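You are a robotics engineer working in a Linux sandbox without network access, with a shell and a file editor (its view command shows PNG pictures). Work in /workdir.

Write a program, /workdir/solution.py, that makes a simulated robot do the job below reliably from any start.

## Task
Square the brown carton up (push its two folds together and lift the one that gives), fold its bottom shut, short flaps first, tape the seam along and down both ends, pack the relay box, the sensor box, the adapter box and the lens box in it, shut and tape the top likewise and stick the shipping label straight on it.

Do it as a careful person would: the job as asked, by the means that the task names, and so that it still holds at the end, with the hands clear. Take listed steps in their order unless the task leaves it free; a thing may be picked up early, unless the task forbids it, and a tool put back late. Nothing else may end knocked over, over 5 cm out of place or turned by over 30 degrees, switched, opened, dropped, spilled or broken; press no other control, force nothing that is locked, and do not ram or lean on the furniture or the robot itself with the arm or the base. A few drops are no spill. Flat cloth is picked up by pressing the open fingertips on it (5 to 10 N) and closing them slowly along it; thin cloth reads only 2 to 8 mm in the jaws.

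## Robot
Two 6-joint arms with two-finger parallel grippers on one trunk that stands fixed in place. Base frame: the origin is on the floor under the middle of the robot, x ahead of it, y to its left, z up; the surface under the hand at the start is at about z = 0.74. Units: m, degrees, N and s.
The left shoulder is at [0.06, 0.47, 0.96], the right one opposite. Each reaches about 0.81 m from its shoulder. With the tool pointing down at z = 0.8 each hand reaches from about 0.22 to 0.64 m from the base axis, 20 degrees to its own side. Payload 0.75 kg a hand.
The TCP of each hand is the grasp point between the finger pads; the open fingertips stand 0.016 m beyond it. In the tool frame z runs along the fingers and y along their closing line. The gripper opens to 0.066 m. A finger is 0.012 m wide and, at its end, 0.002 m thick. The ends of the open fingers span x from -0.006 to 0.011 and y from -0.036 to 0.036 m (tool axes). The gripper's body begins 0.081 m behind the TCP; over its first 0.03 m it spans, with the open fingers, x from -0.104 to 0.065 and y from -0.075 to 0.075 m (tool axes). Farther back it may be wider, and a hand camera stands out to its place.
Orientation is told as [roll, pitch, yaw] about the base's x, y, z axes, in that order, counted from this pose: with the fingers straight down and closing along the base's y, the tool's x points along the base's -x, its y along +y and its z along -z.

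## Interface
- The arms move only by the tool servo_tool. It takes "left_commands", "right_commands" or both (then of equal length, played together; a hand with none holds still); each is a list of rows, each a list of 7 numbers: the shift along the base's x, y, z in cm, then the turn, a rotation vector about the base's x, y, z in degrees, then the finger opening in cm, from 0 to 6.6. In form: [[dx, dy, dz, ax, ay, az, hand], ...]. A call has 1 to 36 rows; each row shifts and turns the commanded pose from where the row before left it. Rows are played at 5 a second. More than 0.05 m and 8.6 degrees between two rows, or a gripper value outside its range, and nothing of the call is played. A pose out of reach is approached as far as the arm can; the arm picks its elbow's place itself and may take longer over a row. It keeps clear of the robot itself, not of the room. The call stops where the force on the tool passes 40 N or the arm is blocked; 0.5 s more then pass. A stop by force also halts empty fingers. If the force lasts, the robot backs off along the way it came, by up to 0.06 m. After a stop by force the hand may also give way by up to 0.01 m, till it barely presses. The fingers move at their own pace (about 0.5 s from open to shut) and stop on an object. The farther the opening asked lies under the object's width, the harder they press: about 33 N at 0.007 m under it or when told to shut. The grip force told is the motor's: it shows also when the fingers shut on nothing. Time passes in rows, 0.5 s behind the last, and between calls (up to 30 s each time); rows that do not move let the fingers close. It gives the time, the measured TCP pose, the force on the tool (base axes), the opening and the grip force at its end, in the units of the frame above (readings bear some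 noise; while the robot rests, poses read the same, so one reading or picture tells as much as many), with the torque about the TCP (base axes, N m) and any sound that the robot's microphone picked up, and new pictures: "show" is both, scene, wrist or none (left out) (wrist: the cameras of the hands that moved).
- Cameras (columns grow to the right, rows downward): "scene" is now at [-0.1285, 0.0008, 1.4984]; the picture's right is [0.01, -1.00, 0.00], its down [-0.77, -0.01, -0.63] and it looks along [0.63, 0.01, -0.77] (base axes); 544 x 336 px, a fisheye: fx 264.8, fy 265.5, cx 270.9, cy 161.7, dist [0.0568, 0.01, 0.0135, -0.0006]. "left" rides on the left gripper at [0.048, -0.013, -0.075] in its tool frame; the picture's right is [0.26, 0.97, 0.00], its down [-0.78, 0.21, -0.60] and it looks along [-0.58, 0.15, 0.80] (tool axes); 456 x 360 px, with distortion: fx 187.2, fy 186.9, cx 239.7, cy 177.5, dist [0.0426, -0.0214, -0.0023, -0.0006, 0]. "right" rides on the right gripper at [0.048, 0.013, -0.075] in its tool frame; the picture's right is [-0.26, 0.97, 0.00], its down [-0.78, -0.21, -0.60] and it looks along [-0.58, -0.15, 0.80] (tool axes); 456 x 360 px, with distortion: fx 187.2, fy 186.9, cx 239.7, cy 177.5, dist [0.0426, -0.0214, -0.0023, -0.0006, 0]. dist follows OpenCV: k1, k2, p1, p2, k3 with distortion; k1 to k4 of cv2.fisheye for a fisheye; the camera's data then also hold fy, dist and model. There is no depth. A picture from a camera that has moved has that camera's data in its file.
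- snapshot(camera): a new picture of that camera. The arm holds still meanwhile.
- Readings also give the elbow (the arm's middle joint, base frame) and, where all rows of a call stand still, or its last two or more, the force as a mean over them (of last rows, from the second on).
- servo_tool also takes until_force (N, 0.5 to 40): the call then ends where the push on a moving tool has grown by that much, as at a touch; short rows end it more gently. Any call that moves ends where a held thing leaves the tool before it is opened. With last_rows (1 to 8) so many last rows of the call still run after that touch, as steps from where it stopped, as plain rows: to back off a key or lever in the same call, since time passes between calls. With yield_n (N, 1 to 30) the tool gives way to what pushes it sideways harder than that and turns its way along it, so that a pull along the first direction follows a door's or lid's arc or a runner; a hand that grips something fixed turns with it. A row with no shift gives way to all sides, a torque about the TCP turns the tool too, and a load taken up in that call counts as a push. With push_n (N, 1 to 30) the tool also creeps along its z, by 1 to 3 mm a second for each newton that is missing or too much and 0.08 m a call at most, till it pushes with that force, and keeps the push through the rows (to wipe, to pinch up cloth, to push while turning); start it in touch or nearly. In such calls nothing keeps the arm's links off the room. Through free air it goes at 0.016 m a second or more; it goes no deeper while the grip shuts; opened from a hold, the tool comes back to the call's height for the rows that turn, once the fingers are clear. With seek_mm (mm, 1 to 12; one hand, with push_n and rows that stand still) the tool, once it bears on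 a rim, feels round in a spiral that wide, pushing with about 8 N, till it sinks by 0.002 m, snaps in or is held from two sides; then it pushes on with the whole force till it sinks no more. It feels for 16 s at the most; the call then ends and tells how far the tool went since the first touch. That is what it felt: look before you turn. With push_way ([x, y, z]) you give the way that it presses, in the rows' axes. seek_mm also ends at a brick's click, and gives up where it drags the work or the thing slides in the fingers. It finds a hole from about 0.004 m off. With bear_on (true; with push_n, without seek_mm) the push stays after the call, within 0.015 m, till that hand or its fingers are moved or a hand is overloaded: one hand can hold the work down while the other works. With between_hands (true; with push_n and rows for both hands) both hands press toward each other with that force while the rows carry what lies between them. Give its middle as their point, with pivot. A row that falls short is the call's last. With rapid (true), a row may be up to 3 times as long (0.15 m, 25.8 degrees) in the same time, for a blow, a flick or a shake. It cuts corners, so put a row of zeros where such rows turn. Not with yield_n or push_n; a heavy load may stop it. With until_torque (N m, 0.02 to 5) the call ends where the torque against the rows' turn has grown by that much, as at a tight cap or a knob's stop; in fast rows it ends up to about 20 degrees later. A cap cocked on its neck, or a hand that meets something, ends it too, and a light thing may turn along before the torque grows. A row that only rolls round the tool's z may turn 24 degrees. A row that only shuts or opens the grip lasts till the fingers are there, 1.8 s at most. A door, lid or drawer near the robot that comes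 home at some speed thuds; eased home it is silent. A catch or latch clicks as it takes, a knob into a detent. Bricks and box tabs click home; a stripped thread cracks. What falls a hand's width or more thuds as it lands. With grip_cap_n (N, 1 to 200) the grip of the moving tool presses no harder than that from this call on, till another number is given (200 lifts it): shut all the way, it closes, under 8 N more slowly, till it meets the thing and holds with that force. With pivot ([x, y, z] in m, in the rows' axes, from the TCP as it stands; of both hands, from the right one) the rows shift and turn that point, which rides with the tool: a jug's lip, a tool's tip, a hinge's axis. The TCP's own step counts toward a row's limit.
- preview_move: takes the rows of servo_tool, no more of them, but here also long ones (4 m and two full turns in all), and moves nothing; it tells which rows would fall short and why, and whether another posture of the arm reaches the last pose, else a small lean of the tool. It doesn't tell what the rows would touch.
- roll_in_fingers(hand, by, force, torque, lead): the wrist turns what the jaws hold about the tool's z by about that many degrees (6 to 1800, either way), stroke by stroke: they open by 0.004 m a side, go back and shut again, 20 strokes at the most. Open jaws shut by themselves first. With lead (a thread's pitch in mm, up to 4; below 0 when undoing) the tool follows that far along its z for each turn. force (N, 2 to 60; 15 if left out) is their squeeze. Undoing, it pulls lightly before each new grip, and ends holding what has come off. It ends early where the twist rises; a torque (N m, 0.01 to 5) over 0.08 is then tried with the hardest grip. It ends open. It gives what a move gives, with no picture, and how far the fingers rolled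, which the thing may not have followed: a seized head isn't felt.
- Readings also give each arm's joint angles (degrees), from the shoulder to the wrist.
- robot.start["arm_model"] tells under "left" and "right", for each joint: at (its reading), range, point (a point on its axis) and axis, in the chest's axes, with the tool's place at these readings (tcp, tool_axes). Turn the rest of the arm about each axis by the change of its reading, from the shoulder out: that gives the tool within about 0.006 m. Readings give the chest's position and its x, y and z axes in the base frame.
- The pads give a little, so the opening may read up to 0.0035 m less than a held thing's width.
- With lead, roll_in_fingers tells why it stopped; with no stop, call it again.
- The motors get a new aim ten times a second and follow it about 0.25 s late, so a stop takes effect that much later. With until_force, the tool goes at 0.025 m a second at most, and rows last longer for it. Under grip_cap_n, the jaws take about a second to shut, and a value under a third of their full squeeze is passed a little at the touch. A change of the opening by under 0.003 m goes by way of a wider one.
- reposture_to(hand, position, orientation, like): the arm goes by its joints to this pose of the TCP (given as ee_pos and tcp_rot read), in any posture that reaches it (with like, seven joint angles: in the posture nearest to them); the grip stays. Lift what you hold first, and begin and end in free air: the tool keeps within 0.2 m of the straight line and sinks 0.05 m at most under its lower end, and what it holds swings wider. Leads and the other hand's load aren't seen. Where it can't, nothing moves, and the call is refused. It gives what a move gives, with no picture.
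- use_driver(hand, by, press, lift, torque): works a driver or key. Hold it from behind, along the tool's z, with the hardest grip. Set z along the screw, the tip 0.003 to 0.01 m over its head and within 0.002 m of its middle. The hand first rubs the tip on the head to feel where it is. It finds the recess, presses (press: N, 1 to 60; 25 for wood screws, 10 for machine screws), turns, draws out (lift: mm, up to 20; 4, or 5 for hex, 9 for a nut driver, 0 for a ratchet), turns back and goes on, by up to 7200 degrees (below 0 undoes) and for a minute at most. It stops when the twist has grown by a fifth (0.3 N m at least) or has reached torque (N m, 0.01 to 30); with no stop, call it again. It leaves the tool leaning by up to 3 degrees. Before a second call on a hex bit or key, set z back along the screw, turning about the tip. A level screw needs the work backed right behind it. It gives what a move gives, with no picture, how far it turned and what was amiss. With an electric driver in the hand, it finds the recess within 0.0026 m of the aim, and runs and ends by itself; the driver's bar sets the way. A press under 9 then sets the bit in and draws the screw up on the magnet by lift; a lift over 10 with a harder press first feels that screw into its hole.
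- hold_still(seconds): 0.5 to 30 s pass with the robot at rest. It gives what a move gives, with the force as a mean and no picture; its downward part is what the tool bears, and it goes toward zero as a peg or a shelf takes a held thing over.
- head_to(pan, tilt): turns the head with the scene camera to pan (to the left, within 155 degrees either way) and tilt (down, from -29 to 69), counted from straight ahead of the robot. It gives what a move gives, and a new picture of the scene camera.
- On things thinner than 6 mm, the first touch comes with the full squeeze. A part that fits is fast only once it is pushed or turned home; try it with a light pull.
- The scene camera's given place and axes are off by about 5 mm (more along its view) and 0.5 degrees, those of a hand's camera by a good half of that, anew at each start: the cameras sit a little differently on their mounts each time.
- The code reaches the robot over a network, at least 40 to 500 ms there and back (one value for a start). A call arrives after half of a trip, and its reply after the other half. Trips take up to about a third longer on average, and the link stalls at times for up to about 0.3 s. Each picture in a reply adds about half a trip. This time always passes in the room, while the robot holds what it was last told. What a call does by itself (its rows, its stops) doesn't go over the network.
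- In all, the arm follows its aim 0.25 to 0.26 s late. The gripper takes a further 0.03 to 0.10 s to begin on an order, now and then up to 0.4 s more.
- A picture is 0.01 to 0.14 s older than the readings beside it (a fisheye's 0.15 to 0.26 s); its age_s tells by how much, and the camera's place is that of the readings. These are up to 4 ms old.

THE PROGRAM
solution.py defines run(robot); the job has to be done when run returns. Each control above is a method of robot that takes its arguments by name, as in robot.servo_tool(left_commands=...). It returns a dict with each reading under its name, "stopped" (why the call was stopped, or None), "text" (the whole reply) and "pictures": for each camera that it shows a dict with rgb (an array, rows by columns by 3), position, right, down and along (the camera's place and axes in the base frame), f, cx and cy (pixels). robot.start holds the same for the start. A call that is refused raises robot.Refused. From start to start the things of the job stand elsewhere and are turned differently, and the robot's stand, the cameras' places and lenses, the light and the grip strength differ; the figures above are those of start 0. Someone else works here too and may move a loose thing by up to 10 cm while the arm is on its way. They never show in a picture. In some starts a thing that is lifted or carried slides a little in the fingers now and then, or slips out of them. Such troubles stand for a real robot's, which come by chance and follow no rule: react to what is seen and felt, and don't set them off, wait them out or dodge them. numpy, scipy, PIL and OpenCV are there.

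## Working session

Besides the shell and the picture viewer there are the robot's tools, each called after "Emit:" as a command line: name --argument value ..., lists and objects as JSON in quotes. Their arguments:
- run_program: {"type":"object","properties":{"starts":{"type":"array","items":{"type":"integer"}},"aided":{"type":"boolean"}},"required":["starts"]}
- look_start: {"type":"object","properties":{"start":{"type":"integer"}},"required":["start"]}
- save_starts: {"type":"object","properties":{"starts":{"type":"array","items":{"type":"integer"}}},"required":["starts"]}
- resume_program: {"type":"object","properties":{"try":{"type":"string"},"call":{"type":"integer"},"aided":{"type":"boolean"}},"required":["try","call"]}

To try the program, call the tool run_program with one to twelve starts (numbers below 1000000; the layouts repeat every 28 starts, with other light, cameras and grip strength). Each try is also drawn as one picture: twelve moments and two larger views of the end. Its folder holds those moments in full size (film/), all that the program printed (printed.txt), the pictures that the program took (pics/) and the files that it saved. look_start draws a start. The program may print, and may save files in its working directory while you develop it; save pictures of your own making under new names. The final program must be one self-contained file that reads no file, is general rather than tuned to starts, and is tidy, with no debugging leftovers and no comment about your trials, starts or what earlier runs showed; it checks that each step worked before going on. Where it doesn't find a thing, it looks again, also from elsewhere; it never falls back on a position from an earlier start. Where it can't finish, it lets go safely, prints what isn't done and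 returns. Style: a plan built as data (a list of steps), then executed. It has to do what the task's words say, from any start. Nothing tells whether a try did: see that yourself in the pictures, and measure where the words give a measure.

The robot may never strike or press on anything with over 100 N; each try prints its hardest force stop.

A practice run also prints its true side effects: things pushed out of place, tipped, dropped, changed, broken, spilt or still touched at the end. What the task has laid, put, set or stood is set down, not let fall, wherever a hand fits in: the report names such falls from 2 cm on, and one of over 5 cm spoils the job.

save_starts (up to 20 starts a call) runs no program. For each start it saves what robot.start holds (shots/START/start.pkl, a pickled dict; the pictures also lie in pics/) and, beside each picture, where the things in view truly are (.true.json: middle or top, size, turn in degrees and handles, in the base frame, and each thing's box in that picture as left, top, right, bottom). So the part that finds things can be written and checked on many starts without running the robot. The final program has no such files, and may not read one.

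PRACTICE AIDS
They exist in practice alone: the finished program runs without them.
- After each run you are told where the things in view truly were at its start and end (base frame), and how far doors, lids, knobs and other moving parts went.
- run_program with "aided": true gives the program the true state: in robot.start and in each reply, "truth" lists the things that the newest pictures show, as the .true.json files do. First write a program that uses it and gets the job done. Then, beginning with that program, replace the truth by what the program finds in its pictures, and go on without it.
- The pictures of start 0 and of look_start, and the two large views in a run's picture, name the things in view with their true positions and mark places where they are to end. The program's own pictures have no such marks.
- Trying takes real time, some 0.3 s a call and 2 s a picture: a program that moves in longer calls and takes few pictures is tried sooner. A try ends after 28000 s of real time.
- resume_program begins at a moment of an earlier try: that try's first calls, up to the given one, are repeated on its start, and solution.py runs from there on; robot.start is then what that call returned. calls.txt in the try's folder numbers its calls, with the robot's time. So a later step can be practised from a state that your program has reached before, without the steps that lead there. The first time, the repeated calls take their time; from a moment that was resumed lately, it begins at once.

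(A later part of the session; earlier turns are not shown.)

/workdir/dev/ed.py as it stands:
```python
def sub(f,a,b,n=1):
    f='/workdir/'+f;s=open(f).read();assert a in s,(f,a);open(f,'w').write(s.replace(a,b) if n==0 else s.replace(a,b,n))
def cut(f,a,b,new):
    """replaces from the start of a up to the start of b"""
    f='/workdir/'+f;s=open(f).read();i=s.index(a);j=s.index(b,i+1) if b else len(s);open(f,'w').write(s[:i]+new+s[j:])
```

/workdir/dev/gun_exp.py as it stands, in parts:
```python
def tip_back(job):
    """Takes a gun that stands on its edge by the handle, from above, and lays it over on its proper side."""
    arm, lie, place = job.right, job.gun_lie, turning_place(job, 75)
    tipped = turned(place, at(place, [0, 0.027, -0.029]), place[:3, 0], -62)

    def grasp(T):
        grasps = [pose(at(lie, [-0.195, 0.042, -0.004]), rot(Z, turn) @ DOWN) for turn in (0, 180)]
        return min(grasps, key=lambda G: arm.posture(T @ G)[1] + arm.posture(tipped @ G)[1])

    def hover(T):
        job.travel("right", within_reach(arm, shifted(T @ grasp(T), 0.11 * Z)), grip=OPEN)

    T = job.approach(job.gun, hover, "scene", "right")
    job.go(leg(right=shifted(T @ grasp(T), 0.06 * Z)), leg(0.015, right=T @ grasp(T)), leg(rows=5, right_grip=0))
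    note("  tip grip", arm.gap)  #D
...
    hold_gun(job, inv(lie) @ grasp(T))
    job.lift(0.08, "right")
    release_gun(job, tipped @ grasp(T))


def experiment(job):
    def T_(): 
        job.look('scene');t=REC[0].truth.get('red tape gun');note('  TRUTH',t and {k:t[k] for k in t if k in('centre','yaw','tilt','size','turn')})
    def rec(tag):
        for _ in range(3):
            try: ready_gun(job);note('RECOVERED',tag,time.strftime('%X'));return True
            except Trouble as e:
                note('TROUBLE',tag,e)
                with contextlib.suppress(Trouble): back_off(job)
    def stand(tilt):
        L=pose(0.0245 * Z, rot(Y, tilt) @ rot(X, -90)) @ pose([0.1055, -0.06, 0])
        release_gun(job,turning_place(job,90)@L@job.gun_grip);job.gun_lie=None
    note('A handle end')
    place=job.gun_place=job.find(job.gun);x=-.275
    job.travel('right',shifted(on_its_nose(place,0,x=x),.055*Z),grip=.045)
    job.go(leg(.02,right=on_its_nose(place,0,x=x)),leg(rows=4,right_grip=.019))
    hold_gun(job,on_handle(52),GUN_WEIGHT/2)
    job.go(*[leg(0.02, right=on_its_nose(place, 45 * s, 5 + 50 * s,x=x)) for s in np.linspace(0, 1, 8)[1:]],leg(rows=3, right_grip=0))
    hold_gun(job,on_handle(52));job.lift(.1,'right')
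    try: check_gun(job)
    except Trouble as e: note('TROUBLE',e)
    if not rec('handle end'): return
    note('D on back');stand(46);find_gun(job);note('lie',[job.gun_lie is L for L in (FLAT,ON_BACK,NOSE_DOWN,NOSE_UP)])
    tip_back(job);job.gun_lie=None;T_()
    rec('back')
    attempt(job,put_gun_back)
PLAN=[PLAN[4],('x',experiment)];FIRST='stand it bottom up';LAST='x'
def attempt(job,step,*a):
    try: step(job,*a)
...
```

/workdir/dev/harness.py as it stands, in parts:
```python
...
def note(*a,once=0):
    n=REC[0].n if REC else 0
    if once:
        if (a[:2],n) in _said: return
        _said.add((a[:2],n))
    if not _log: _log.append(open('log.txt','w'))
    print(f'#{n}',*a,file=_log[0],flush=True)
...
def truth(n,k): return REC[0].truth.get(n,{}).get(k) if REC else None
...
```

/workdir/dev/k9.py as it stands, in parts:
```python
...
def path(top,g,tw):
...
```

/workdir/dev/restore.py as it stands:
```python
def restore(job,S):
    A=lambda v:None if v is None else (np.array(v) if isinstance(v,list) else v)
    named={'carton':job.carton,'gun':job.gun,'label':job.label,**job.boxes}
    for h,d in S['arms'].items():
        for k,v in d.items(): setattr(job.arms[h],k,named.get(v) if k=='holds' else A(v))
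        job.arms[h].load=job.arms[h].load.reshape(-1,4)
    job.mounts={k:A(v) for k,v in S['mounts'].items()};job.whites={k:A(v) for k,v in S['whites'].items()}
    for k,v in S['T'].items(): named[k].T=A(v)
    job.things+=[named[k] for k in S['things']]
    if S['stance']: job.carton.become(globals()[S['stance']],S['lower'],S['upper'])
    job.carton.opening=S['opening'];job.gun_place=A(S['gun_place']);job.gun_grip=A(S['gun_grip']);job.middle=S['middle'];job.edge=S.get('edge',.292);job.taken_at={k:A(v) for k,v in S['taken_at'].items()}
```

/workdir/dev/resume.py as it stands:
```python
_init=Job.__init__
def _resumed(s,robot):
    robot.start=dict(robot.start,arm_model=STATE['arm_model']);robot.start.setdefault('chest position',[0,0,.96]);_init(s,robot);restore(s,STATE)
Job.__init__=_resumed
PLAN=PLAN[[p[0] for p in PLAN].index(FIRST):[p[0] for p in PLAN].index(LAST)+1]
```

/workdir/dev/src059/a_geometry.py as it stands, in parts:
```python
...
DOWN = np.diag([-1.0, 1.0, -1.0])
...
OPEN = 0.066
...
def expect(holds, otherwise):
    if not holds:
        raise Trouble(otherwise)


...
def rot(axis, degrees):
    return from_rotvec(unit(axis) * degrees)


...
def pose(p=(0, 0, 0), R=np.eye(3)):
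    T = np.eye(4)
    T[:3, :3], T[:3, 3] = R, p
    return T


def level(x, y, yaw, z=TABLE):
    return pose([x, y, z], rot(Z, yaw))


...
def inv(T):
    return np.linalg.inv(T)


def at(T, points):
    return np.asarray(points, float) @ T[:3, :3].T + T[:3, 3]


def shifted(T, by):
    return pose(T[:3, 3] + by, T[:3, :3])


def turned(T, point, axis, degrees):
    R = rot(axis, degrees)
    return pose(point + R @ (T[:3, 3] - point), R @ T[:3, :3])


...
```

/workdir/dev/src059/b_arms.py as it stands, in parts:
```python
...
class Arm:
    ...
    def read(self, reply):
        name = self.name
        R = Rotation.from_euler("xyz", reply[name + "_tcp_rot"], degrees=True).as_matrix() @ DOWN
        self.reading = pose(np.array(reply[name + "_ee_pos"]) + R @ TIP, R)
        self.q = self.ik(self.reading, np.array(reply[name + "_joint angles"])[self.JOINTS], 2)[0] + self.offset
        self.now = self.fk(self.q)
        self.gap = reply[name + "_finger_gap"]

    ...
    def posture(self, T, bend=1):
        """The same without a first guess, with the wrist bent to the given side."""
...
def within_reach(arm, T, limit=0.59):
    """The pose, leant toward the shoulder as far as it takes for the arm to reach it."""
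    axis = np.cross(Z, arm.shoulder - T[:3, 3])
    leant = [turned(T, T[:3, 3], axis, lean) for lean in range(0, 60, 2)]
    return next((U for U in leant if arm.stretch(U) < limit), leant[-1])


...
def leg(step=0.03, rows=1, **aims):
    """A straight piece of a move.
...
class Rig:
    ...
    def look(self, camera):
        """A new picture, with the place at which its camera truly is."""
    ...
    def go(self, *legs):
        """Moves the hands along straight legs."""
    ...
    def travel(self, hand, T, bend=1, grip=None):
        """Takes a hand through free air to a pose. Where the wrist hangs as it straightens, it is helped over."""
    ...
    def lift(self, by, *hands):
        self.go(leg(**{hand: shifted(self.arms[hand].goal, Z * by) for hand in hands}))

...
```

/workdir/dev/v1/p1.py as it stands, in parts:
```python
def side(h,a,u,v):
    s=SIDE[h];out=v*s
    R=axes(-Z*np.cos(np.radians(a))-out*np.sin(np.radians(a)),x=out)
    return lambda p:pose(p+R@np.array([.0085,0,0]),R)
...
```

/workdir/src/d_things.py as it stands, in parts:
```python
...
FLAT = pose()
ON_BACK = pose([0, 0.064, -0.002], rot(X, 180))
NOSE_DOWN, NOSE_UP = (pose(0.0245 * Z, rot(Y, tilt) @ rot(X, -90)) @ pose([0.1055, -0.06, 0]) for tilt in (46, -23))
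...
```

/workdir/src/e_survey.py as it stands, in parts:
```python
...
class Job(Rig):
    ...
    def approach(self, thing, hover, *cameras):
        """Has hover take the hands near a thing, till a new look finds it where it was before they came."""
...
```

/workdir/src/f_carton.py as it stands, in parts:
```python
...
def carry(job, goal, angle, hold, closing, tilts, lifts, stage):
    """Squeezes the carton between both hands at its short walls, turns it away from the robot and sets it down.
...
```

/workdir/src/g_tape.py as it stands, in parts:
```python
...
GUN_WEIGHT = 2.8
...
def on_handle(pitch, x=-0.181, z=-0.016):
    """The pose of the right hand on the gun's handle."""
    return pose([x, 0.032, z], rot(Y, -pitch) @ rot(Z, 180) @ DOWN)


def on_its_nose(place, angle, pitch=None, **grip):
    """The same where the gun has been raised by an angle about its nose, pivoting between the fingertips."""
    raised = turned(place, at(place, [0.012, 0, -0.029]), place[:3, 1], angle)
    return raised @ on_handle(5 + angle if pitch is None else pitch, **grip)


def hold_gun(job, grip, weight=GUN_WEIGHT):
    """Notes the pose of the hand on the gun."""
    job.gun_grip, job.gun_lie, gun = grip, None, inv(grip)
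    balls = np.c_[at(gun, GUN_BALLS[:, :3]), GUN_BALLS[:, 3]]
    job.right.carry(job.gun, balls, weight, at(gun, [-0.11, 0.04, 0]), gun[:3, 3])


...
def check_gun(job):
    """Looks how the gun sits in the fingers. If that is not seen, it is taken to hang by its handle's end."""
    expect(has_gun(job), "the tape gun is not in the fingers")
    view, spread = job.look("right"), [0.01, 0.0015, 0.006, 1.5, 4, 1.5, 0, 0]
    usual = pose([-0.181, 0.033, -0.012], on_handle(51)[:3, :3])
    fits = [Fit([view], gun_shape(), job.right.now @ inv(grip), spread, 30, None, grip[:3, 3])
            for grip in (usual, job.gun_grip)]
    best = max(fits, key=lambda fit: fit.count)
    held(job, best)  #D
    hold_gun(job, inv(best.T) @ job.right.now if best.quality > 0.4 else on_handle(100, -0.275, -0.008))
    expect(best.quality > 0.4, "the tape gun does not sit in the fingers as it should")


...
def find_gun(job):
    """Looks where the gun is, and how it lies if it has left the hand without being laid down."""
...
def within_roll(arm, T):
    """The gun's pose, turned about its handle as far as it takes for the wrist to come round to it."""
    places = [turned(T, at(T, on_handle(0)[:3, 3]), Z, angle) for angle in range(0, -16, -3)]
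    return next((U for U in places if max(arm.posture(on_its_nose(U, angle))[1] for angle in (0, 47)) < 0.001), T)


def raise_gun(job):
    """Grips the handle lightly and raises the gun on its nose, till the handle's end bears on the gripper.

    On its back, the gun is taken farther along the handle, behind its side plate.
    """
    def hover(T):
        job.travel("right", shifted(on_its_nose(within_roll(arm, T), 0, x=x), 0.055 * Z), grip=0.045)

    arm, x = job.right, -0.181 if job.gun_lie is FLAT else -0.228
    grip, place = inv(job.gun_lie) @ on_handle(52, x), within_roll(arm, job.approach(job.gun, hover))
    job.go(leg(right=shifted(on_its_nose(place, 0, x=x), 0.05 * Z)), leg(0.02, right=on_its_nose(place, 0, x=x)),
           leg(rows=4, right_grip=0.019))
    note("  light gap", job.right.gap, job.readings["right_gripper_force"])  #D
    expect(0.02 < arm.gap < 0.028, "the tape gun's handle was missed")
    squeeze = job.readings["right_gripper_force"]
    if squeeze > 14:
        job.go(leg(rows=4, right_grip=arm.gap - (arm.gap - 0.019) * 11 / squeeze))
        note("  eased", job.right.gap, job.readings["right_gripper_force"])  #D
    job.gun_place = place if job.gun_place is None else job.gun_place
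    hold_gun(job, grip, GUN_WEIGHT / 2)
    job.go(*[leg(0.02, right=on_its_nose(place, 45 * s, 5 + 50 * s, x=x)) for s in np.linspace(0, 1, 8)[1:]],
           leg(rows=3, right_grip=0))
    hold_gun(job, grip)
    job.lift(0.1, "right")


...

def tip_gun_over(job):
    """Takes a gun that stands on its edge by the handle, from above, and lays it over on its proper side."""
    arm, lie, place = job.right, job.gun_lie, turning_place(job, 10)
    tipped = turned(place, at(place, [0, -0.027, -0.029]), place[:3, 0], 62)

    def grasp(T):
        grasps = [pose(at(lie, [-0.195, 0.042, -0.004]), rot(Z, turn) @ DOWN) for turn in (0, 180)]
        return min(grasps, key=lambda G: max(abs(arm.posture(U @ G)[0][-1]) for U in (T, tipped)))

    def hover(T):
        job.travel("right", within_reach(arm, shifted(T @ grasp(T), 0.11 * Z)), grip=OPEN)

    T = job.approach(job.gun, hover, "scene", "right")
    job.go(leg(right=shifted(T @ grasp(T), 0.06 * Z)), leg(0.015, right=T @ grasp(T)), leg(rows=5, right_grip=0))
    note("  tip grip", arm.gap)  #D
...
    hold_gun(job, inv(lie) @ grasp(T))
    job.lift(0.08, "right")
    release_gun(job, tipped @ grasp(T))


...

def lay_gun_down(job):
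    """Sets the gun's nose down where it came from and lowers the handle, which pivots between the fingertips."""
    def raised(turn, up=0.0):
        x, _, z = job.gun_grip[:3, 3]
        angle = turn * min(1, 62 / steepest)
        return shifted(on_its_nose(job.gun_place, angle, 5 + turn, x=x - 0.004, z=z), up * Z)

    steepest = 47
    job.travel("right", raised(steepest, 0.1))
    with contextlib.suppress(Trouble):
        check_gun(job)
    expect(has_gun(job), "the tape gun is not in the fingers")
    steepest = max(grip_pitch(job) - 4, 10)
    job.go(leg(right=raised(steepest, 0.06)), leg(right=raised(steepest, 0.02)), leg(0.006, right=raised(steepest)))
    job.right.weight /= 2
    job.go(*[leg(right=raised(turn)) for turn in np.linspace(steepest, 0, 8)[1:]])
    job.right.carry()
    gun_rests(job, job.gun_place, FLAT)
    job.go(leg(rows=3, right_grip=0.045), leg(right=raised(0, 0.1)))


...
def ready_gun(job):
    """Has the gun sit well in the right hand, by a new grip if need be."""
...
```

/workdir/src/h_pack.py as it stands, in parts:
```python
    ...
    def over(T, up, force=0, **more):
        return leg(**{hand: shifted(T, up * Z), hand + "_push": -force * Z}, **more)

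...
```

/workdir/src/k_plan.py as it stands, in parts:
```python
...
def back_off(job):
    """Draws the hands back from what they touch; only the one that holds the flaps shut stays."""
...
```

```bash
cd /workdir; python3 - <<'EOF'
import sys;sys.path.insert(0,'dev')
from ed import *
cut('src/g_tape.py','def raise_gun(job):','def lay_gun_down','''def raise_gun(job, x=-0.181, roll=0):
    """Grips the handle lightly and raises the gun on its nose, till the handle's end bears on the gripper."""
    def hand(T, share, up=0.0):
        return shifted(on_its_nose(T, 45 * share, 5 + 50 * share, x=x) @ pose(R=rot(Z, roll)), up * Z)

    def hover(T):
        job.travel("right", hand(T if roll else within_roll(arm, T), 0, 0.055), grip=0.045)

    arm = job.right
    place = job.approach(job.gun, hover)
    place = place if roll else within_roll(arm, place)
    job.go(leg(right=hand(place, 0, 0.05)), leg(0.02, right=hand(place, 0)), leg(rows=4, right_grip=0.019))
    note("  light gap", job.right.gap, job.readings["right_gripper_force"])  #D
    expect(0.02 < arm.gap < 0.028, "the tape gun's handle was missed")
    squeeze = job.readings["right_gripper_force"]
    if squeeze > 14:
        job.go(leg(rows=4, right_grip=arm.gap - (arm.gap - 0.019) * 11 / squeeze))
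        note("  eased", job.right.gap, job.readings["right_gripper_force"])  #D
    job.gun_place = place if job.gun_place is None else job.gun_place
    grip = HANGING if roll else on_handle(52)
    hold_gun(job, grip, GUN_WEIGHT / 2)
    job.go(*[leg(0.02, right=hand(place, share)) for share in np.linspace(0, 1, 8)[1:]], leg(rows=3, right_grip=0))
    hold_gun(job, grip)
    job.lift(0.1, "right")


def tip_gun_over(job):
    """Takes a gun that stands on its edge by the handle, from above, and lays it over on its proper side."""
    arm, lie = job.right, job.gun_lie
    place = level(0.42, job.gun_place[1, 3] + 0.1, 10, job.gun_place[2, 3])
    tipped = turned(place, at(place, [0, -0.027, -0.029]), place[:3, 0], 62)

    def grasp(T):
        grasps = [pose(at(lie, [-0.195, 0.042, -0.004]), rot(Z, turn) @ DOWN) for turn in (0, 180)]
        return min(grasps, key=lambda G: max(abs(arm.posture(U @ G)[0][-1]) for U in (T, tipped)))

    def hover(T):
        job.travel("right", within_reach(arm, shifted(T @ grasp(T), 0.11 * Z)), grip=OPEN)

    T = job.approach(job.gun, hover, "scene", "right")
    start, end = T @ grasp(T), tipped @ grasp(T)
    job.go(leg(right=shifted(start, 0.06 * Z)), leg(0.015, right=start), leg(rows=5, right_grip=0))
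    note("  tip grip", arm.gap)  #D
    expect(0.024 < arm.gap < 0.05, "the tape gun's handle was missed")
    hold_gun(job, inv(T @ lie) @ start)
    job.lift(0.08, "right")
    job.travel("right", shifted(end, 0.08 * Z))
    with contextlib.suppress(Stopped):
        job.go(leg(right=shifted(end, 0.02 * Z)), leg(0.006, right=end))
    arm.carry()
    job.go(leg(rows=4, right_grip=OPEN), leg(0.02, right=end @ pose(-0.07 * Z)), leg(right=shifted(end, 0.16 * Z)))


def flip_gun(job):
    """Lifts a gun that lies on its back by its handle's end, and lays it down the other way."""
    raise_gun(job, HANGING[0, 3], 180)
    lay_gun_down(job)


def take_gun(job):
    """Takes the gun up; one that has fallen on its back or on its edge is first turned over."""
    job.right.carry()
    find_gun(job)
    if job.gun_lie is not FLAT:
        (flip_gun if job.gun_lie is ON_BACK else tip_gun_over)(job)
        find_gun(job)
    expect(job.gun_lie is FLAT, "the tape gun does not lie on its proper side")
    raise_gun(job)
    check_gun(job)


''')
sub('src/g_tape.py','else on_handle(100, -0.275, -0.008))','else HANGING)')
sub('src/g_tape.py','''def on_its_nose(''','''HANGING = on_handle(100, -0.275, -0.008)


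def on_its_nose(''')
g=open('src/g_tape.py').read()
f=g[g.index('def tip_gun_over'):g.index('def flip_gun')].replace('def tip_gun_over','def tip_back').replace('+ 0.1, 10,','+ 0.1, 100,').replace('[0, -0.027, -0.029]), place[:3, 0], 62)','[0, 0.027, -0.029]), place[:3, 0], -62)')
open('dev/gun_exp.py','w').write(f+'''
def experiment(job):
    def T_(): 
        job.look('scene');t=REC[0].truth.get('red tape gun');note('  TRUTH',t and {k:t[k] for k in t if k in('centre','yaw','tilt','size','turn')})
    def rec(tag):
        for _ in range(3):
            try: ready_gun(job);note('RECOVERED',tag,time.strftime('%X'));return True
            except Trouble as e:
                note('TROUBLE',tag,e)
                with contextlib.suppress(Trouble): back_off(job)
    def stand(tilt):
        L=pose(0.0245 * Z, rot(Y, tilt) @ rot(X, -90)) @ pose([0.1055, -0.06, 0])
        T=level(.42,-.252,90,.769)@L@job.gun_grip
        job.travel("right", shifted(T, 0.08 * Z));job.go(leg(right=shifted(T, 0.02 * Z)), leg(0.006, right=T));job.right.carry()
        job.go(leg(rows=4, right_grip=OPEN), leg(0.02, right=T @ pose(-0.07 * Z)), leg(right=shifted(T, 0.16 * Z)));job.gun_lie=None
    rec('plain')
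    note('D on back');stand(46);find_gun(job);note('lie',[job.gun_lie is L for L in (FLAT,ON_BACK,NOSE_DOWN,NOSE_UP)])
    tip_back(job);job.gun_lie=None;T_()
    if not rec('back'): return
    stand(46)
    rec('edge')
    attempt(job,put_gun_back)
PLAN=[PLAN[4],('x',experiment)];FIRST='stand it bottom up';LAST='x'
def attempt(job,step,*a):
    try: step(job,*a)
    except Trouble as e: note('TROUBLE',e)
    return True
''')
EOF
sh dev/make.sh dev/restore.py dev/st/060_start72_71.py dev/gun_exp.py dev/resume.py
```

```text
(no output)
```

Emit:
resume_program --try "060_start72" --call 71 --aided true

```text
start 72: the program ran to its end; ended at 479 s after 99 calls; force stops 0; side effects: none; picture: runs/071_start72/film.png
truly, at the start (base frame, m): relay box middle [0.465, 0.231, 0.755], turned 0.0 degrees; brown carton inside top [0.394, 0.018, 0.818], turned -118.0 degrees; sensor box middle [0.311, 0.225, 0.756], turned 22.0 degrees; adapter box middle [0.615, 0.098, 0.757], turned -100.0 degrees; lens box middle [0.632, 0.215, 0.762], turned 11.0 degrees; shipping label middle [0.65, -0.138, 0.815], turned -93.0 degrees; brown carton back bottom flap middle [0.283, -0.092, 0.751], turned to 0.0 degrees (shut 90.0, open 0.0); brown carton back wall middle [0.361, -0.135, 0.751], turned to 178.0 degrees (shut 90.0, open 0.0); brown carton front bottom flap middle [0.355, 0.039, 0.742], turned to 0.0 degrees (shut 90.0, open 0.0); brown carton left bottom flap middle [0.373, 0.064, 0.748], turned to 0.0 degrees (shut 90.0, open 0.0); brown carton left wall middle [0.447, 0.024, 0.748], turned to 2.0 degrees (shut 90.0, open 0.0); brown carton back top flap middle [0.44, -0.177, 0.751], turned to 0.0 degrees (shut 90.0, open 0.0); brown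 carton front top flap middle [0.511, -0.045, 0.742], turned to 0.0 degrees (shut 90.0, open 0.0); brown carton left top flap middle [0.522, -0.017, 0.748], turned to 0.0 degrees (shut 90.0, open 0.0); red tape gun middle [0.459, -0.313, 0.769], turned 5.0 degrees
truly, at the end (base frame, m): brown carton middle [0.293, -0.007, 0.866], turned -87.0 degrees; relay box middle [0.465, 0.231, 0.755], turned 0.0 degrees; brown carton inside top [0.37, -0.004, 0.911], turned -87.0 degrees; sensor box middle [0.311, 0.225, 0.756], turned 22.0 degrees; adapter box middle [0.615, 0.098, 0.757], turned -100.0 degrees; lens box middle [0.632, 0.215, 0.762], turned 11.0 degrees; shipping label middle [0.65, -0.138, 0.815], turned -93.0 degrees; brown carton left bottom flap middle [0.364, 0.107, 0.951], turned to 1.5 degrees (shut 90.0, open 0.0); brown carton left wall middle [0.364, 0.108, 0.866], turned to 93.5 degrees (shut 90.0, open 0.0); brown carton right bottom flap middle [0.375, -0.106, 0.951], turned to -0.0 degrees (shut 90.0, open 0.0); brown carton front bottom flap middle [0.293, -0.007, 0.955], turned to 0.2 degrees (shut 90.0, open 0.0); brown carton back bottom flap middle [0.446, 0.01, 0.955], turned to -0.0 degrees (shut 90.0, open 0.0); brown carton right wall middle [0.375, -0.106, 0.866], turned to 93.5 degrees (shut 90.0, open 0.0); brown carton left top flap middle [0.364, 0.108, 0.782], turned to -0.0 degrees (shut 90.0, open 0.0); red tape gun middle [0.463, -0.315, 0.769], turned 2.0 degrees; brown carton back wall middle [0.446, 0.01, 0.866], turned to 86.5 degrees (shut 90.0, open 0.0)
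truly, parts that move: brown carton back bottom flap turns from 90 (shut) to 0 (open) degrees: 0 at the start, 0 to 0 on the way, -0 at the end; brown carton back wall turns from 90 (shut) to 0 (open) degrees: 178 at the start, 61.5 to 178 on the way, 86.5 at the end; brown carton front bottom flap turns from 90 (shut) to 0 (open) degrees: 0 at the start, 0 to 0.2 on the way, 0.2 at the end; brown carton left bottom flap turns from 90 (shut) to 0 (open) degrees: 0 at the start, 0 to 2.6 on the way, 1.5 at the end; brown carton left wall turns from 90 (shut) to 0 (open) degrees: 2 at the start, 2 to 118.5 on the way, 93.5 at the end; brown carton back top flap turns from 90 (shut) to 0 (open) degrees: 0 at the start, 0 to 1.5 on the way, 1.3 at the end; brown carton front top flap turns from 90 (shut) to 0 (open) degrees: 0 at the start, 0 to 0.1 on the way, 0.1 at the end; brown carton left top flap turns from 90 (shut) to 0 (open) degrees: 0 at the start, 0 to 0 on the way, -0 at the end
The carton is packed, taped and labelled.
```

```bash
cd /workdir; cut -c1-170 runs/071_start72/log.txt | sed -n '6,200p'
```

```text
#9 == x t=198 02:38:14
#10   see tape gun (619.0 -353.9 769.0 y2.4) q0.94 n97 
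#10 route right 0 -30 0.001 [0.047 0.011]
#11   trim right [4.1 1.1 7.1]
#12   see tape gun (619.1 -352.1 769.0 y2.8) q0.93 n87 err [10.  5.] -0
#13   light gap 0.0218 12.3
#16   held [-183.   32.  -11.] g50 tw-0.2 q0.74 gap21.8 [10.  3. -5.]
#16 RECOVERED plain 02:38:45
#16 D on back
#16 route right 0 -30 0.003 [ 0.07  -0.019]
#21   lies [('(545.5 -254.3 769.0 y64.9)', 0.53, 48), ('(561.1 -243.6 769.0 y62.1)', 0.34, 31), ('(425.0 -315.3 769.0 y-85.5)', 0.39, 33), ('(423.5 -313.8 769.0 y87.7)', 
#22   see tape gun (423.4 -313.7 769.0 y87.8) q0.84 n126 
#22 lie [False, False, False, True]
#25   see tape gun (426.8 -316.1 768.5 y87.3) q0.57 n281 err [-42. -99.] 0
#26   tip grip 0.0451
#28   trim right [-3.9  0.5 -2.5]
#30   ! ["right hand out of reach, approached as far as the arm can: row 8 (row 8: the arm would meet the robot's body; short by 0.008 m and 0.0 degrees)", 'the right for
#31   ! ['the right forearm leant on something, up to 15 N']
#32   TRUTH {'centre': [0.379, -0.31, 0.767], 'size': [0.307, 0.125, 0.058], 'yaw': 97.0, 'tilt': 176}
#33   trim right [ 5.9 -1.5 -3.2]
#34   lies [('(477.0 -174.2 769.0 y75.7)', 0.39, 34), ('(387.6 -161.8 769.0 y95.2)', 0.78, 71), ('(581.7 -439.3 769.0 y-37.2)', 0.35, 20), ('(822.9 -157.7 769.0 y136.8)',
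#35   see tape gun (385.9 -161.6 769.0 y95.7) q0.78 n71 
#36   trim right [ 2.7  0.4 -4.8]
#37   see tape gun (386.3 -161.7 769.0 y95.6) q0.80 n70 err [-28.   3.] -1
#38   light gap 0.0221 12.1
#41   trim right [ 4.6  1.7 -2.2]
#42   held [-273.   30.    8.] g86 tw0.8 q0.56 gap21.8 [10.  3. -5.]
#46   see tape gun (616.4 -354.3 769.0 y1.5) q0.91 n92 err [11.  4.] -0
#48   see tape gun (616.2 -353.0 769.0 y1.9) q0.90 n84 err [10.  5.] -0
#49   light gap 0.0218 12.5
#52   held [-180.   32.  -14.] g48 tw-0.1 q0.72 gap21.8 [10.  3. -5.]
#52 RECOVERED back 02:42:22
#52 route right 0 -30 0.003 [ 0.07  -0.019]
#53   trim right [ 4.2  1.  -5.2]
#57   lies [('(564.3 -260.3 769.0 y72.0)', 0.51, 44), ('(614.7 -256.1 769.0 y61.0)', 0.32, 28), ('(452.8 -320.3 769.0 y14.9)', 0.57, 47), ('(445.2 -329.6 769.0 y99.5)', 0
#58   see tape gun (446.7 -328.5 769.0 y98.1) q0.79 n113 
#61   see tape gun (447.2 -330.2 768.3 y98.8) q0.58 n274 err [ -21. -107.] 1
#62   tip grip 0.0449
#63   ! ['stopped in row 3 (right hand): the held thing left the tool; the commanded pose is now the measured one']
#63 TROUBLE edge stopped in row 3 (right hand): the held thing left the tool
#67 resync right [0.013 1.335] [ -1. -22. 119.  25.  85. -49.] [  0. -22. 117.  25.  86. -47.]
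#69   lies [('(510.4 -325.8 769.0 y115.3)', 0.34, 27), ('(502.6 -329.5 769.0 y117.1)', 0.32, 28), ('(452.5 -343.1 769.0 y94.6)', 0.7, 64), ('(455.0 -348.9 769.0 y-81.2)',
#70   see tape gun (453.1 -342.9 769.0 y99.9) q0.81 n117 err [-23. -98.] -0
#73   see tape gun (457.7 -344.8 768.3 y100.9) q0.49 n226 err [-16. -98.] 1
#73 look again for tape gun
#76   see tape gun (453.2 -343.1 769.0 y99.9) q0.81 n118 err [-23. -99.] -0
#78   tip grip 0.0338
#84   lies [('(520.8 -281.3 769.0 y56.1)', 0.89, 83), ('(444.4 -234.7 769.0 y74.8)', 0.53, 58), ('(581.0 -438.8 769.0 y-37.1)', 0.34, 19), ('(389.4 -326.7 769.0 y71.8)', 
#85   see tape gun (520.7 -281.2 769.0 y56.2) q0.90 n84 err [11.  7.] -1
#87   see tape gun (520.6 -281.9 769.0 y56.1) q0.87 n77 err [11.  6.] -1
#88   light gap 0.0218 12.7
#91   held [-180.   31.  -10.] g50 tw0.6 q0.61 gap21.8 [11.  1. -3.]
#91 RECOVERED edge 02:46:27
#94   held [-181.   32.  -10.] g51 tw-0.1 q0.76 gap21.8 [10.  3. -4.]
#99   see tape gun (616.7 -354.8 769.0 y2.0) q0.94 n97 err [10.  5.] 0
#99 END t=478 02:47:07
```

```bash
cd /workdir; cp -r src dev/src071; cat src/f_carton.py
```

```text
# ---------------------------------------------------------------- squaring and turning the carton

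def fingertips(T, hand, y, z, lean):
    """The pose in which a hand, leaning outward, has the inner edge of its fingertips at a point beside T."""
    out = Y * SIDE[hand]
    return T @ pose([0, y, z], axes(-Z * cos(lean) - out * sin(lean), x=out)) @ pose([0.0085, 0, 0])


def hover_over_flat(job, T, y):
    for hand in HANDS:
        job.travel(hand, fingertips(T, hand, y * SIDE[hand], 0.08, 20), grip=0.028)


def squaring_cost(job, places):
    """How ill each place suits the flat carton: it should be near, with room for it and for the fingers."""
    points = [(x, y * HALF_FLAT, 0.005) for x in np.linspace(-0.125, 0.125, 13) for y in (-1, 1)]
    points += [(x, y, 0.005) for y in np.linspace(-HALF_FLAT, HALF_FLAT, 13) for x in (-0.126, 0.126)]
    for hand, lean in (("left", 14), ("right", 32)):
        T = fingertips(np.eye(4), hand, SIDE[hand] * (HALF_FLAT + 0.006), 0.017 * sin(lean), lean)
        points += list(at(T, finger_corners(0.028)))
    spots = np.array([at(T, points) for T in places])
    gaps = np.min([thing.distance(spots) for thing in job.things if thing is not job.carton], 0).min(1)
    x, y, yaw = np.array([(*T[:2, 3], yaw_of(T)) for T in places]).T
    return 10 * np.maximum(0, 0.008 - gaps) + 0.7 * abs(x - 0.385) + 0.5 * abs(y + 0.05) + 0.002 * abs(yaw)


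def slide_flat(job):
    """Slides the flat carton under the fingertips of both hands to where there is room at its folds."""
    def touch(T, up, force=0, **more):
        return leg(left=fingertips(T, "left", 0.1, 0.014 + up, 20), right=fingertips(T, "right", -0.1, 0.016 + up, 20),
                   left_push=-force * Z, right_push=-force * Z, **more)

    places = [level(*place) for place in itertools.product(np.arange(0.345, 0.42, 0.01), np.arange(-0.16, 0, 0.004),
                                                           range(-12, 13, 4))]
    costs = squaring_cost(job, places)
    goal = aim = places[np.argmin(costs)]
    for _ in range(3):
        if squaring_cost(job, [job.carton.T])[0] < costs.min() + 0.025:
            return
        start = job.approach(job.carton, lambda T: hover_over_flat(job, T, 0.1))
        job.go(touch(start, 0.012), touch(start, 0, 3, rows=3),
               *[touch(between(start, aim, s), 0, 3, step=0.01) for s in (0.25, 0.5, 0.75, 1)],
               touch(aim, 0, rows=2), touch(aim, 0.06))
        short = goal[:3, 3] - job.find(job.carton)[:3, 3]
        aim = shifted(goal, np.clip(short, -0.004, 0.004))
    expect(near(job.carton.T, goal, 0.02, 8), "the flat carton does not slide")


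def at_folds(T, angle, leans, force=0, gap=0.0, up=0.0, slid=0.0, radius=WIDTH, step=0.008, rows=1):
    """A leg that takes the fingertips to the two folds of the carton, opened by an angle and slid to the right.

    While the carton is flat they rest on the table, so the lean of a hand sets the height at which it meets its fold.
    As the left wall rises, the left hand climbs it, to keep its body off the wall's top.
    """
    left, right = (0.017 * sin(lean) - 0.001 + up for lean in leans)
    climb = np.interp(angle, [35, 60, 85], [0, 0.004, 0.03])
    if angle > 2:
        right = CARD + radius * sin(angle) + up
    if leans[1] < 25:
        right = max(right, 0.0095)
    down = 2 * Z * (force > 0)
    inward = slid + climb * cos(angle) / sin(angle)
    return leg(step, rows, left=fingertips(T, "left", HALF_FLAT + gap - inward, left + climb, leans[0]),
               right=fingertips(T, "right", HALF_FLAT - LENGTH - slid - radius * cos(angle) - gap, right, leans[1]),
               left_push=-force * T[:3, 1] - down * (angle < 25),
               right_push=force * T[:3, 1] - down * (angle <= 2 and leans[1] >= 25))


def has_opened(job, T, angle):
    """Whether the carton has opened as its right fold was lifted, and has not slipped down or tipped up as a whole."""
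    view, qualities = job.look("scene"), []
    for opening, lifted in ((2, 0), (2, 1), (angle / 2, 1), (angle, 1)):
        tilt = lifted * (angle - opening) * WIDTH / (LENGTH + WIDTH)
        frame = pose(HALF_FLAT * Y, rot(X, -tilt)) @ pose(-HALF_FLAT * Y)
        qualities.append(locate(view, flat_carton(opening, frame), T, 0.012, 3).quality)
    note("opening", np.round(qualities, 2), truth("c left wall", "now"))  #D
    return np.argmax(qualities) >= 2


def inner_edge(arm, T):
    """Where the inner edge of a hand's fingertips is, from T."""
    return at(inv(T) @ arm.now, [-0.0085, 0, 0])


def open_flat(job, lean, force):
    """Pushes the two folds together and lifts the right one. Gives the carton's pose if it gave, else lowers it."""
    slide_flat(job)
    T, leans = job.approach(job.carton, lambda T: hover_over_flat(job, T, HALF_FLAT)), (12, lean)
    try:
        job.go(at_folds(T, 2, leans, gap=0.006, up=0.03, step=0.03), at_folds(T, 2, leans, gap=0.006, step=0.01),
               at_folds(T, 2, leans, gap=0.003, rows=2), at_folds(T, 2, leans, force, rows=4))
        grips(job, T)  #D
        job.go(at_folds(T, 6, leans, force, step=0.004), at_folds(T, 11, leans, force, radius=0.149, step=0.004),
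               at_folds(T, 22, (12, min(lean, 24)), force - 2, radius=0.149))
        grips(job, T)  #D
        if has_opened(job, T, 22):
            return T
        job.go(at_folds(T, 3, leans, force / 2))
    except Trouble as trouble:
        print(f"The folds could not be pushed together: {trouble}.")
    job.go(at_folds(T, 2, leans, gap=0.005, up=0.002, rows=2), at_folds(T, 2, leans, gap=0.005, up=0.07, step=0.03))
    job.find(job.carton)
    return None


# The swing of the walls: their angle, the hands' leans, their force, the share of the slide, the right hand's radius.
SWING = [(31, (14, 20), 8, 0, 0.148), (40, (18, 20), 6, 0.1, 0.149), (50, (24, 18), 4, 0.4, 0.15),
         (60, (30, 15), 3, 0.7, 0.151), (70, (37, 12), 3, 1, 0.151), (80, (44, 10), 2, 1, 0.149),
         (86, (46, 10), 2, 1, 0.144), (93, (48, 10), 1, 1, 0.141)]


def take_up_again(job):
    """Puts the fingertips back to the folds of a carton that has fallen back half open. Gives its pose."""
    carton, opening = job.carton, job.carton.opening

    def hover(T):
        for hand in HANDS:
            job.travel(hand, at_folds(T, opening, (14, 20), gap=0.012, up=0.06)[hand], grip=0.028)

    T = job.approach(carton, hover)
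    job.insist(at_folds(T, opening, (14, 20), gap=0.008, step=0.015), at_folds(T, opening, (14, 20), 7, rows=4))
    return T


def find_opening(job):
    """Looks how far the walls have stayed up."""
    job.park(*HANDS)
    carton, view = job.carton, job.look("scene")
    fits = {opening: locate(view, flat_carton(opening), carton.T, 0.1, 15) for opening in (2, 12, 20, 28, 36, 46, 58)}
    carton.opening = max(fits, key=lambda opening: fits[opening].count * fits[opening].quality)
    carton.T, carton.shape = fits[carton.opening].T, flat_carton(carton.opening)
    note("opening found", carton.opening, show(carton.T), flaps_now())  #D


def swing_upright(job, T, slide):
    """Raises the walls between both hands, till the right fingertips bear down in the notch of the upper fold."""
    def swing(entries, higher=0.0):
        for angle, leans, force, share, radius in entries:
            job.insist(at_folds(T, angle, leans, force, slid=share * slide, radius=radius + higher * (angle < 83)))
            grips(job, T)  #D

    low = [entry for entry in SWING[:3] if entry[0] > job.carton.opening]
    job.carton.opening = 90
    swing(low)
    for higher in (0, 0.0015, 0.003):
        swing(SWING[3:], higher)
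        if inner_edge(job.right, T)[2] > WIDTH:
            return
        note("NOT SEATED")  #D
        swing(SWING[-2:2:-1])
    swing(SWING[2::-1])
    raise Trouble("the fingers slip off the upper fold")


def square_up(job):
    """Opens the flat carton and swings its walls past upright, so that they stay square."""
    carton = job.carton
    if carton.opening > 2:
        find_opening(job)
    if carton.opening > 2:
        T = take_up_again(job)
    else:
        ways = ((31, 13.5), (30, 12.5), (33, 13), (28, 14), (15, 14), (34, 12), (18, 12), (31, 15))
        T = next((T for T in (open_flat(job, *way) for way in ways) if T is not None), None)
        expect(T is not None, "the fold does not give")
        job.middle = T[1, 3]
    slide = np.clip(0.08 + T[1, 3] - job.middle, 0, 0.11)

    def fold(angle, radius):
        return fingertips(T, "right", HALF_FLAT - LENGTH - slide - radius * cos(angle), CARD + radius * sin(angle), 10)

    swing_upright(job, T, slide)
    left = job.left.goal
    job.go(leg(left=shifted(left, T[:3, :3] @ [0, 0.06, 0.05])), leg(left=shifted(left, T[:3, :3] @ [0, 0.13, 0.17])))
    job.look("scene"); note("  93:", flaps_now())  #D
    for angles in ((100, 110), (120, 130, 134)):
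        job.insist(*[leg(0.008, right=fold(angle, 0.142)) for angle in angles])
    job.wait(10)
    job.go(*[leg(0.015, right=fold(angle, 0.146)) for angle in (130, 120, 110, 100, 90)], leg(right=fold(90, 0.2)))
    shape = carton_shape(ON_SIDE, STRAIGHT, STRAIGHT)
    fit = locate(job.look("scene"), shape, T @ pose([0, HALF_FLAT - LENGTH / 2 - slide, 0]), 0.03, 8, on_table(lean=5))
    seen(carton, fit); note("  lean", round(fit.lean, 1))  #D
    expect(fit.quality > 0.6 and abs(fit.lean) < 14, "the carton does not stay square")
    carton.T = fit.T
    carton.become(ON_SIDE, STRAIGHT, STRAIGHT)


def carry(job, goal, angle, hold, closing, tilts, lifts, stage):
    """Squeezes the carton between both hands at its short walls, turns it away from the robot and sets it down.

    The hands hold at a point of its tube's axis, their fingers closing along the given line.
    They tilt against the turn, so that the wrists can follow. The carton ends in the given stage.
    """
    carton, stance = job.carton, job.carton.stance[:3, :3]
    corners = np.vstack([body.corners for body in carton_shape(np.eye(4), carton.lower, carton.upper)])

    def hands(start, s, lift, gap):
        T = between(start, goal, s) @ pose(R=rot(Y, angle * s) @ stance)
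        T[2, 3] += TABLE + lift - at(T, corners)[:, 2].min()
        tilt, aims = np.interp(s, [0, 1], tilts), {}
        for hand, side in SIDE.items():
            R = axes(rot(closing, tilt * side) @ (-side * Y), y=closing * side)
            edge = 0.006 * R[:, 0] * np.sign(R[1, 0] * side) * min(1, abs(tilt) / 5)
            aims[hand] = T @ pose(hold + side * (HALF_LENGTH + max(gap, -0.001)) * Y + edge, R)
            aims[hand + "_push"] = -side * T[:3, 1] * (9.5 if gap < 0 else 0)
        return aims

    def hover(T):
        for hand, grip in (("left", 0.045), ("right", 0)):
            job.travel(hand, shifted(hands(T, 0, 0, 0.03)[hand], 0.08 * Z), grip=grip)

    T = job.approach(carton, hover)
    job.go(leg(**hands(T, 0, 0, 0.025)), leg(0.01, **hands(T, 0, 0, 0.003)), leg(rows=4, **hands(T, 0, 0, -1)))
    shares = np.linspace(0, 1, max(angle // 10, 8) + 1)
    job.go(*[leg(0.015 if s == 0 else 0.03, **hands(T, s, np.interp(s, [0, 0.5, 1], lifts), -1)) for s in shares])
    carton.T = goal
    carton.become(*stage)
    with contextlib.suppress(Stopped):
        job.go(leg(0.015, **hands(T, 1, min(0.008, lifts[2]), -1)), leg(0.005, **hands(T, 1, -0.001, -1)))
    job.insist(leg(rows=3, **hands(T, 1, 0, 0.004)), leg(**hands(T, 1, 0.01, 0.035)), leg(**hands(T, 1, 0.12, 0.05)))


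def set_straight(job, place):
    """Shifts the standing carton to its place, if it is well off it."""
    carton, goal = job.carton, job.place(*place)
    for _ in range(2):
        if near(job.find(carton), goal, 0.02, 8):
            return
        note("SET STRAIGHT")  #D
        carry(job, goal, 0, 0.033 * Z, X, (68, 68), (0.002,) * 3, (carton.stance, carton.lower, carton.upper))
    expect(near(job.find(carton), goal, 0.03, 12), "the carton does not come to its place")


def stand_bottom_up(job, place):
    if job.carton.stance is ON_SIDE:
        carry(job, job.place(*place), 90, -0.015 * Z, Z, (30, 0), (0.015,) * 3, (ON_FLAPS, STRAIGHT, STRAIGHT))
    job.find(job.carton)


def turn_upright(job, place):
    if job.carton.stance is ON_FLAPS:
        carry(job, job.place(*place), 180, -0.028 * Z, X, (42, -42), (0.03, 0.08, 0.03), (UPRIGHT, SHUT, STRAIGHT))
    set_straight(job, place)


# ---------------------------------------------------------------- the flaps

def on_flap(hinge, angle, radius, off):
    """A point off the outside of a flap that has turned inward by an angle about a hinge, given from the middle."""
    out = unit(hinge * np.array([1, 1, 0]))
    return hinge + radius * (Z * cos(angle) - out * sin(angle)) + off * (out * cos(angle) + Z * sin(angle))


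def reached(job, within, *hands):
    return all(near(job.arms[hand].now, job.arms[hand].goal, within, 8) for hand in hands)


def spread_long_flaps(job, start=0):
    """Bends both long flaps outward, from this angle at the most, so that they leave room for a hand."""
    def hands(angle, off, up=0.0):
        return {hand: job.carton.hinges @ pose([0, side * start / 1500, up])
                @ pose(on_flap(-side * WIDTH / 2 * X, angle, 0.052, off), axes([0, -0.55 * side, -0.83], x=-side * Y))
                for hand, side in SIDE.items()}

    def hover(_):
        for hand in HANDS:
            job.travel(hand, hands(start, -0.022, 0.09)[hand], grip=0)

    job.approach(job.carton, hover)
    job.go(leg(**hands(start, -0.022)), leg(0.008, **hands(start, -0.0055)),
           *[leg(**hands(angle, -0.0055)) for angle in np.arange(start - 9.4, -76, -9.4)])
    expect(reached(job, 0.025, *HANDS), "the long flaps do not bend outward")
    job.go(leg(**hands(-50, -0.0055)), leg(**hands(-25, -0.015)), leg(**hands(-20, -0.03)),
           leg(**hands(-20, -0.03, 0.08)))
    job.carton.flaps(-30, job.carton.upper[1])
    job.park(*HANDS)
    job.find(job.carton)


def fold_short_flaps(job, beyond):
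    """Bends both short flaps in, well past level, and holds them so that they stay nearly shut."""
    def hands(angle, off=0.0055, up=0.0):
        lean = np.interp(angle, [0, 90, beyond], [25, 15, 3])
        return {hand: job.carton.hinges @ pose(on_flap(side * LENGTH / 2 * Y - CARD * Z, angle, 0.036, off) + up * Z,
                                               rot(X, -side * lean) @ DOWN) for hand, side in SIDE.items()}

    def hover(_):
        for hand in HANDS:
            job.travel(hand, hands(0, 0.035, 0.06)[hand], grip=0)

    job.approach(job.carton, hover)
    job.go(leg(**hands(0, 0.03)), leg(0.01, **hands(0, 0.008)), *[leg(**hands(a)) for a in range(10, 91, 10)],
           *[leg(**hands(angle, 0.004)) for angle in np.linspace(90, beyond, 7)[1:]])
    expect(reached(job, 0.02, *HANDS), "the short flaps do not bend in")
    job.wait(6)
    job.go(*[leg(**hands(angle)) for angle in (beyond - 20, 105, 90)], leg(**hands(90, 0.11)))
    job.carton.flaps(job.carton.upper[0], 76)


def over_seam(carton, y, up):
    """The pose in which the left hand has one finger over each long flap."""
    turn = min(0, 8 - wrap(yaw_of(carton.T), 180))
    return carton.top @ pose([0, y, up], rot(Z, turn) @ rot(X, -42) @ rot(Z, -90) @ DOWN)


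def steady(job, y):
    """The left hand holds the long flaps, and the carton, down."""
    carton = job.carton
    job.go(leg(left=over_seam(carton, y, 0.05), left_grip=OPEN), leg(left=over_seam(carton, y, 0.01)),
           leg(rows=3, left=over_seam(carton, y, 0.004), left_push=-8 * Z))
    job.left.carry(carton)


def fold_long_flaps(job):
    """Shuts the long flaps over the short ones; the left hand ends holding them down.

    The right hand keeps the short flaps down while the left pinches the far flap and rolls it in.
    Then the right pushes the near flap shut, which takes the far one along.
    """
    carton = job.carton
    if job.left.holds is carton:
        job.find(carton)
        return
    if carton.upper[0] > 0:
        spread_long_flaps(job, 47)
    rest = carton.upper[0]

    def pinch(angle, y=0.087):
        return carton.hinges @ pose([WIDTH / 2, y, 0], rot(Y, -angle)) @ pose([CARD / 2, 0, 0.052], axes(-Y, x=Z))

    def holder(z, x=-0.008):
        return carton.hinges @ pose([x, 0, z], DOWN)

    def pusher(angle, off=None, up=0.0, tilt=None):
        tilt = np.interp(angle, [-30, 0, 50, 90], [6, 27, 35, 28]) if tilt is None else tilt
        point = on_flap(-WIDTH / 2 * X, angle, 0.06 - 0.013 * angle / 90, off or 0.008 - 0.003 * angle / 90)
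        hand = pose(0.031 * X, rot(X, 35) @ rot(Z, 90) @ DOWN)
        return carton.hinges @ pose(point + [0, 0.035, up], rot(Y, -tilt)) @ hand

    def hover(_):
        job.travel("left", shifted(pinch(rest, 0.17), 0.01 * Z), grip=0.05)
        job.travel("right", within_reach(job.right, holder(0.11)), grip=OPEN)

    job.approach(carton, hover)
    job.go(leg(left=pinch(rest, 0.15), right=holder(0.085)), leg(left=pinch(rest), right=holder(0.03)),
           leg(0.01, right=holder(-0.018)), leg(rows=4, left_grip=0))
    expect(0.001 < job.left.gap < 0.008, "the far flap is not between the fingers")
    carton.flaps(25, carton.upper[1])
    job.insist(*[leg(rows=2 if a == rest else 1, left=pinch(a), left_push=-4 * Z) for a in np.linspace(rest, 54, 11)])
    job.insist(leg(rows=3, right=holder(-0.012, -0.01), right_grip=0.035), leg(0.02, right=holder(0.05, -0.018)),
               leg(right=within_reach(job.right, holder(0.095, -0.022))))
    job.go(leg(right=pusher(rest, 0.025, 0.05), right_grip=0.06, left=pinch(66), left_push=-4 * Z),
           leg(right=pusher(rest, 0.025)))
    job.insist(leg(0.01, right=pusher(rest)), *[leg(right=pusher(angle)) for angle in np.linspace(rest, 90, 12)[1:]])
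    job.go(leg(rows=2, left_grip=0.012, left_push=0 * Z), leg(0.015, left=pinch(66, 0.14)),
           leg(right=pusher(90, tilt=0), right_push=-6 * Z))
    expect(reached(job, 0.018, "right"), "the long flaps do not shut")
    job.go(leg(left=shifted(job.left.goal, 0.04 * Z), left_grip=OPEN))
    steady(job, 0.085)
    carton.flaps(*SHUT)
    note("  steady", np.round(apart(job.left.now, job.left.goal), 4))  #D
    job.go(leg(right=shifted(job.right.goal, 0.08 * Z - 0.06 * Y)))
    job.park("right")
    job.find(carton)
```

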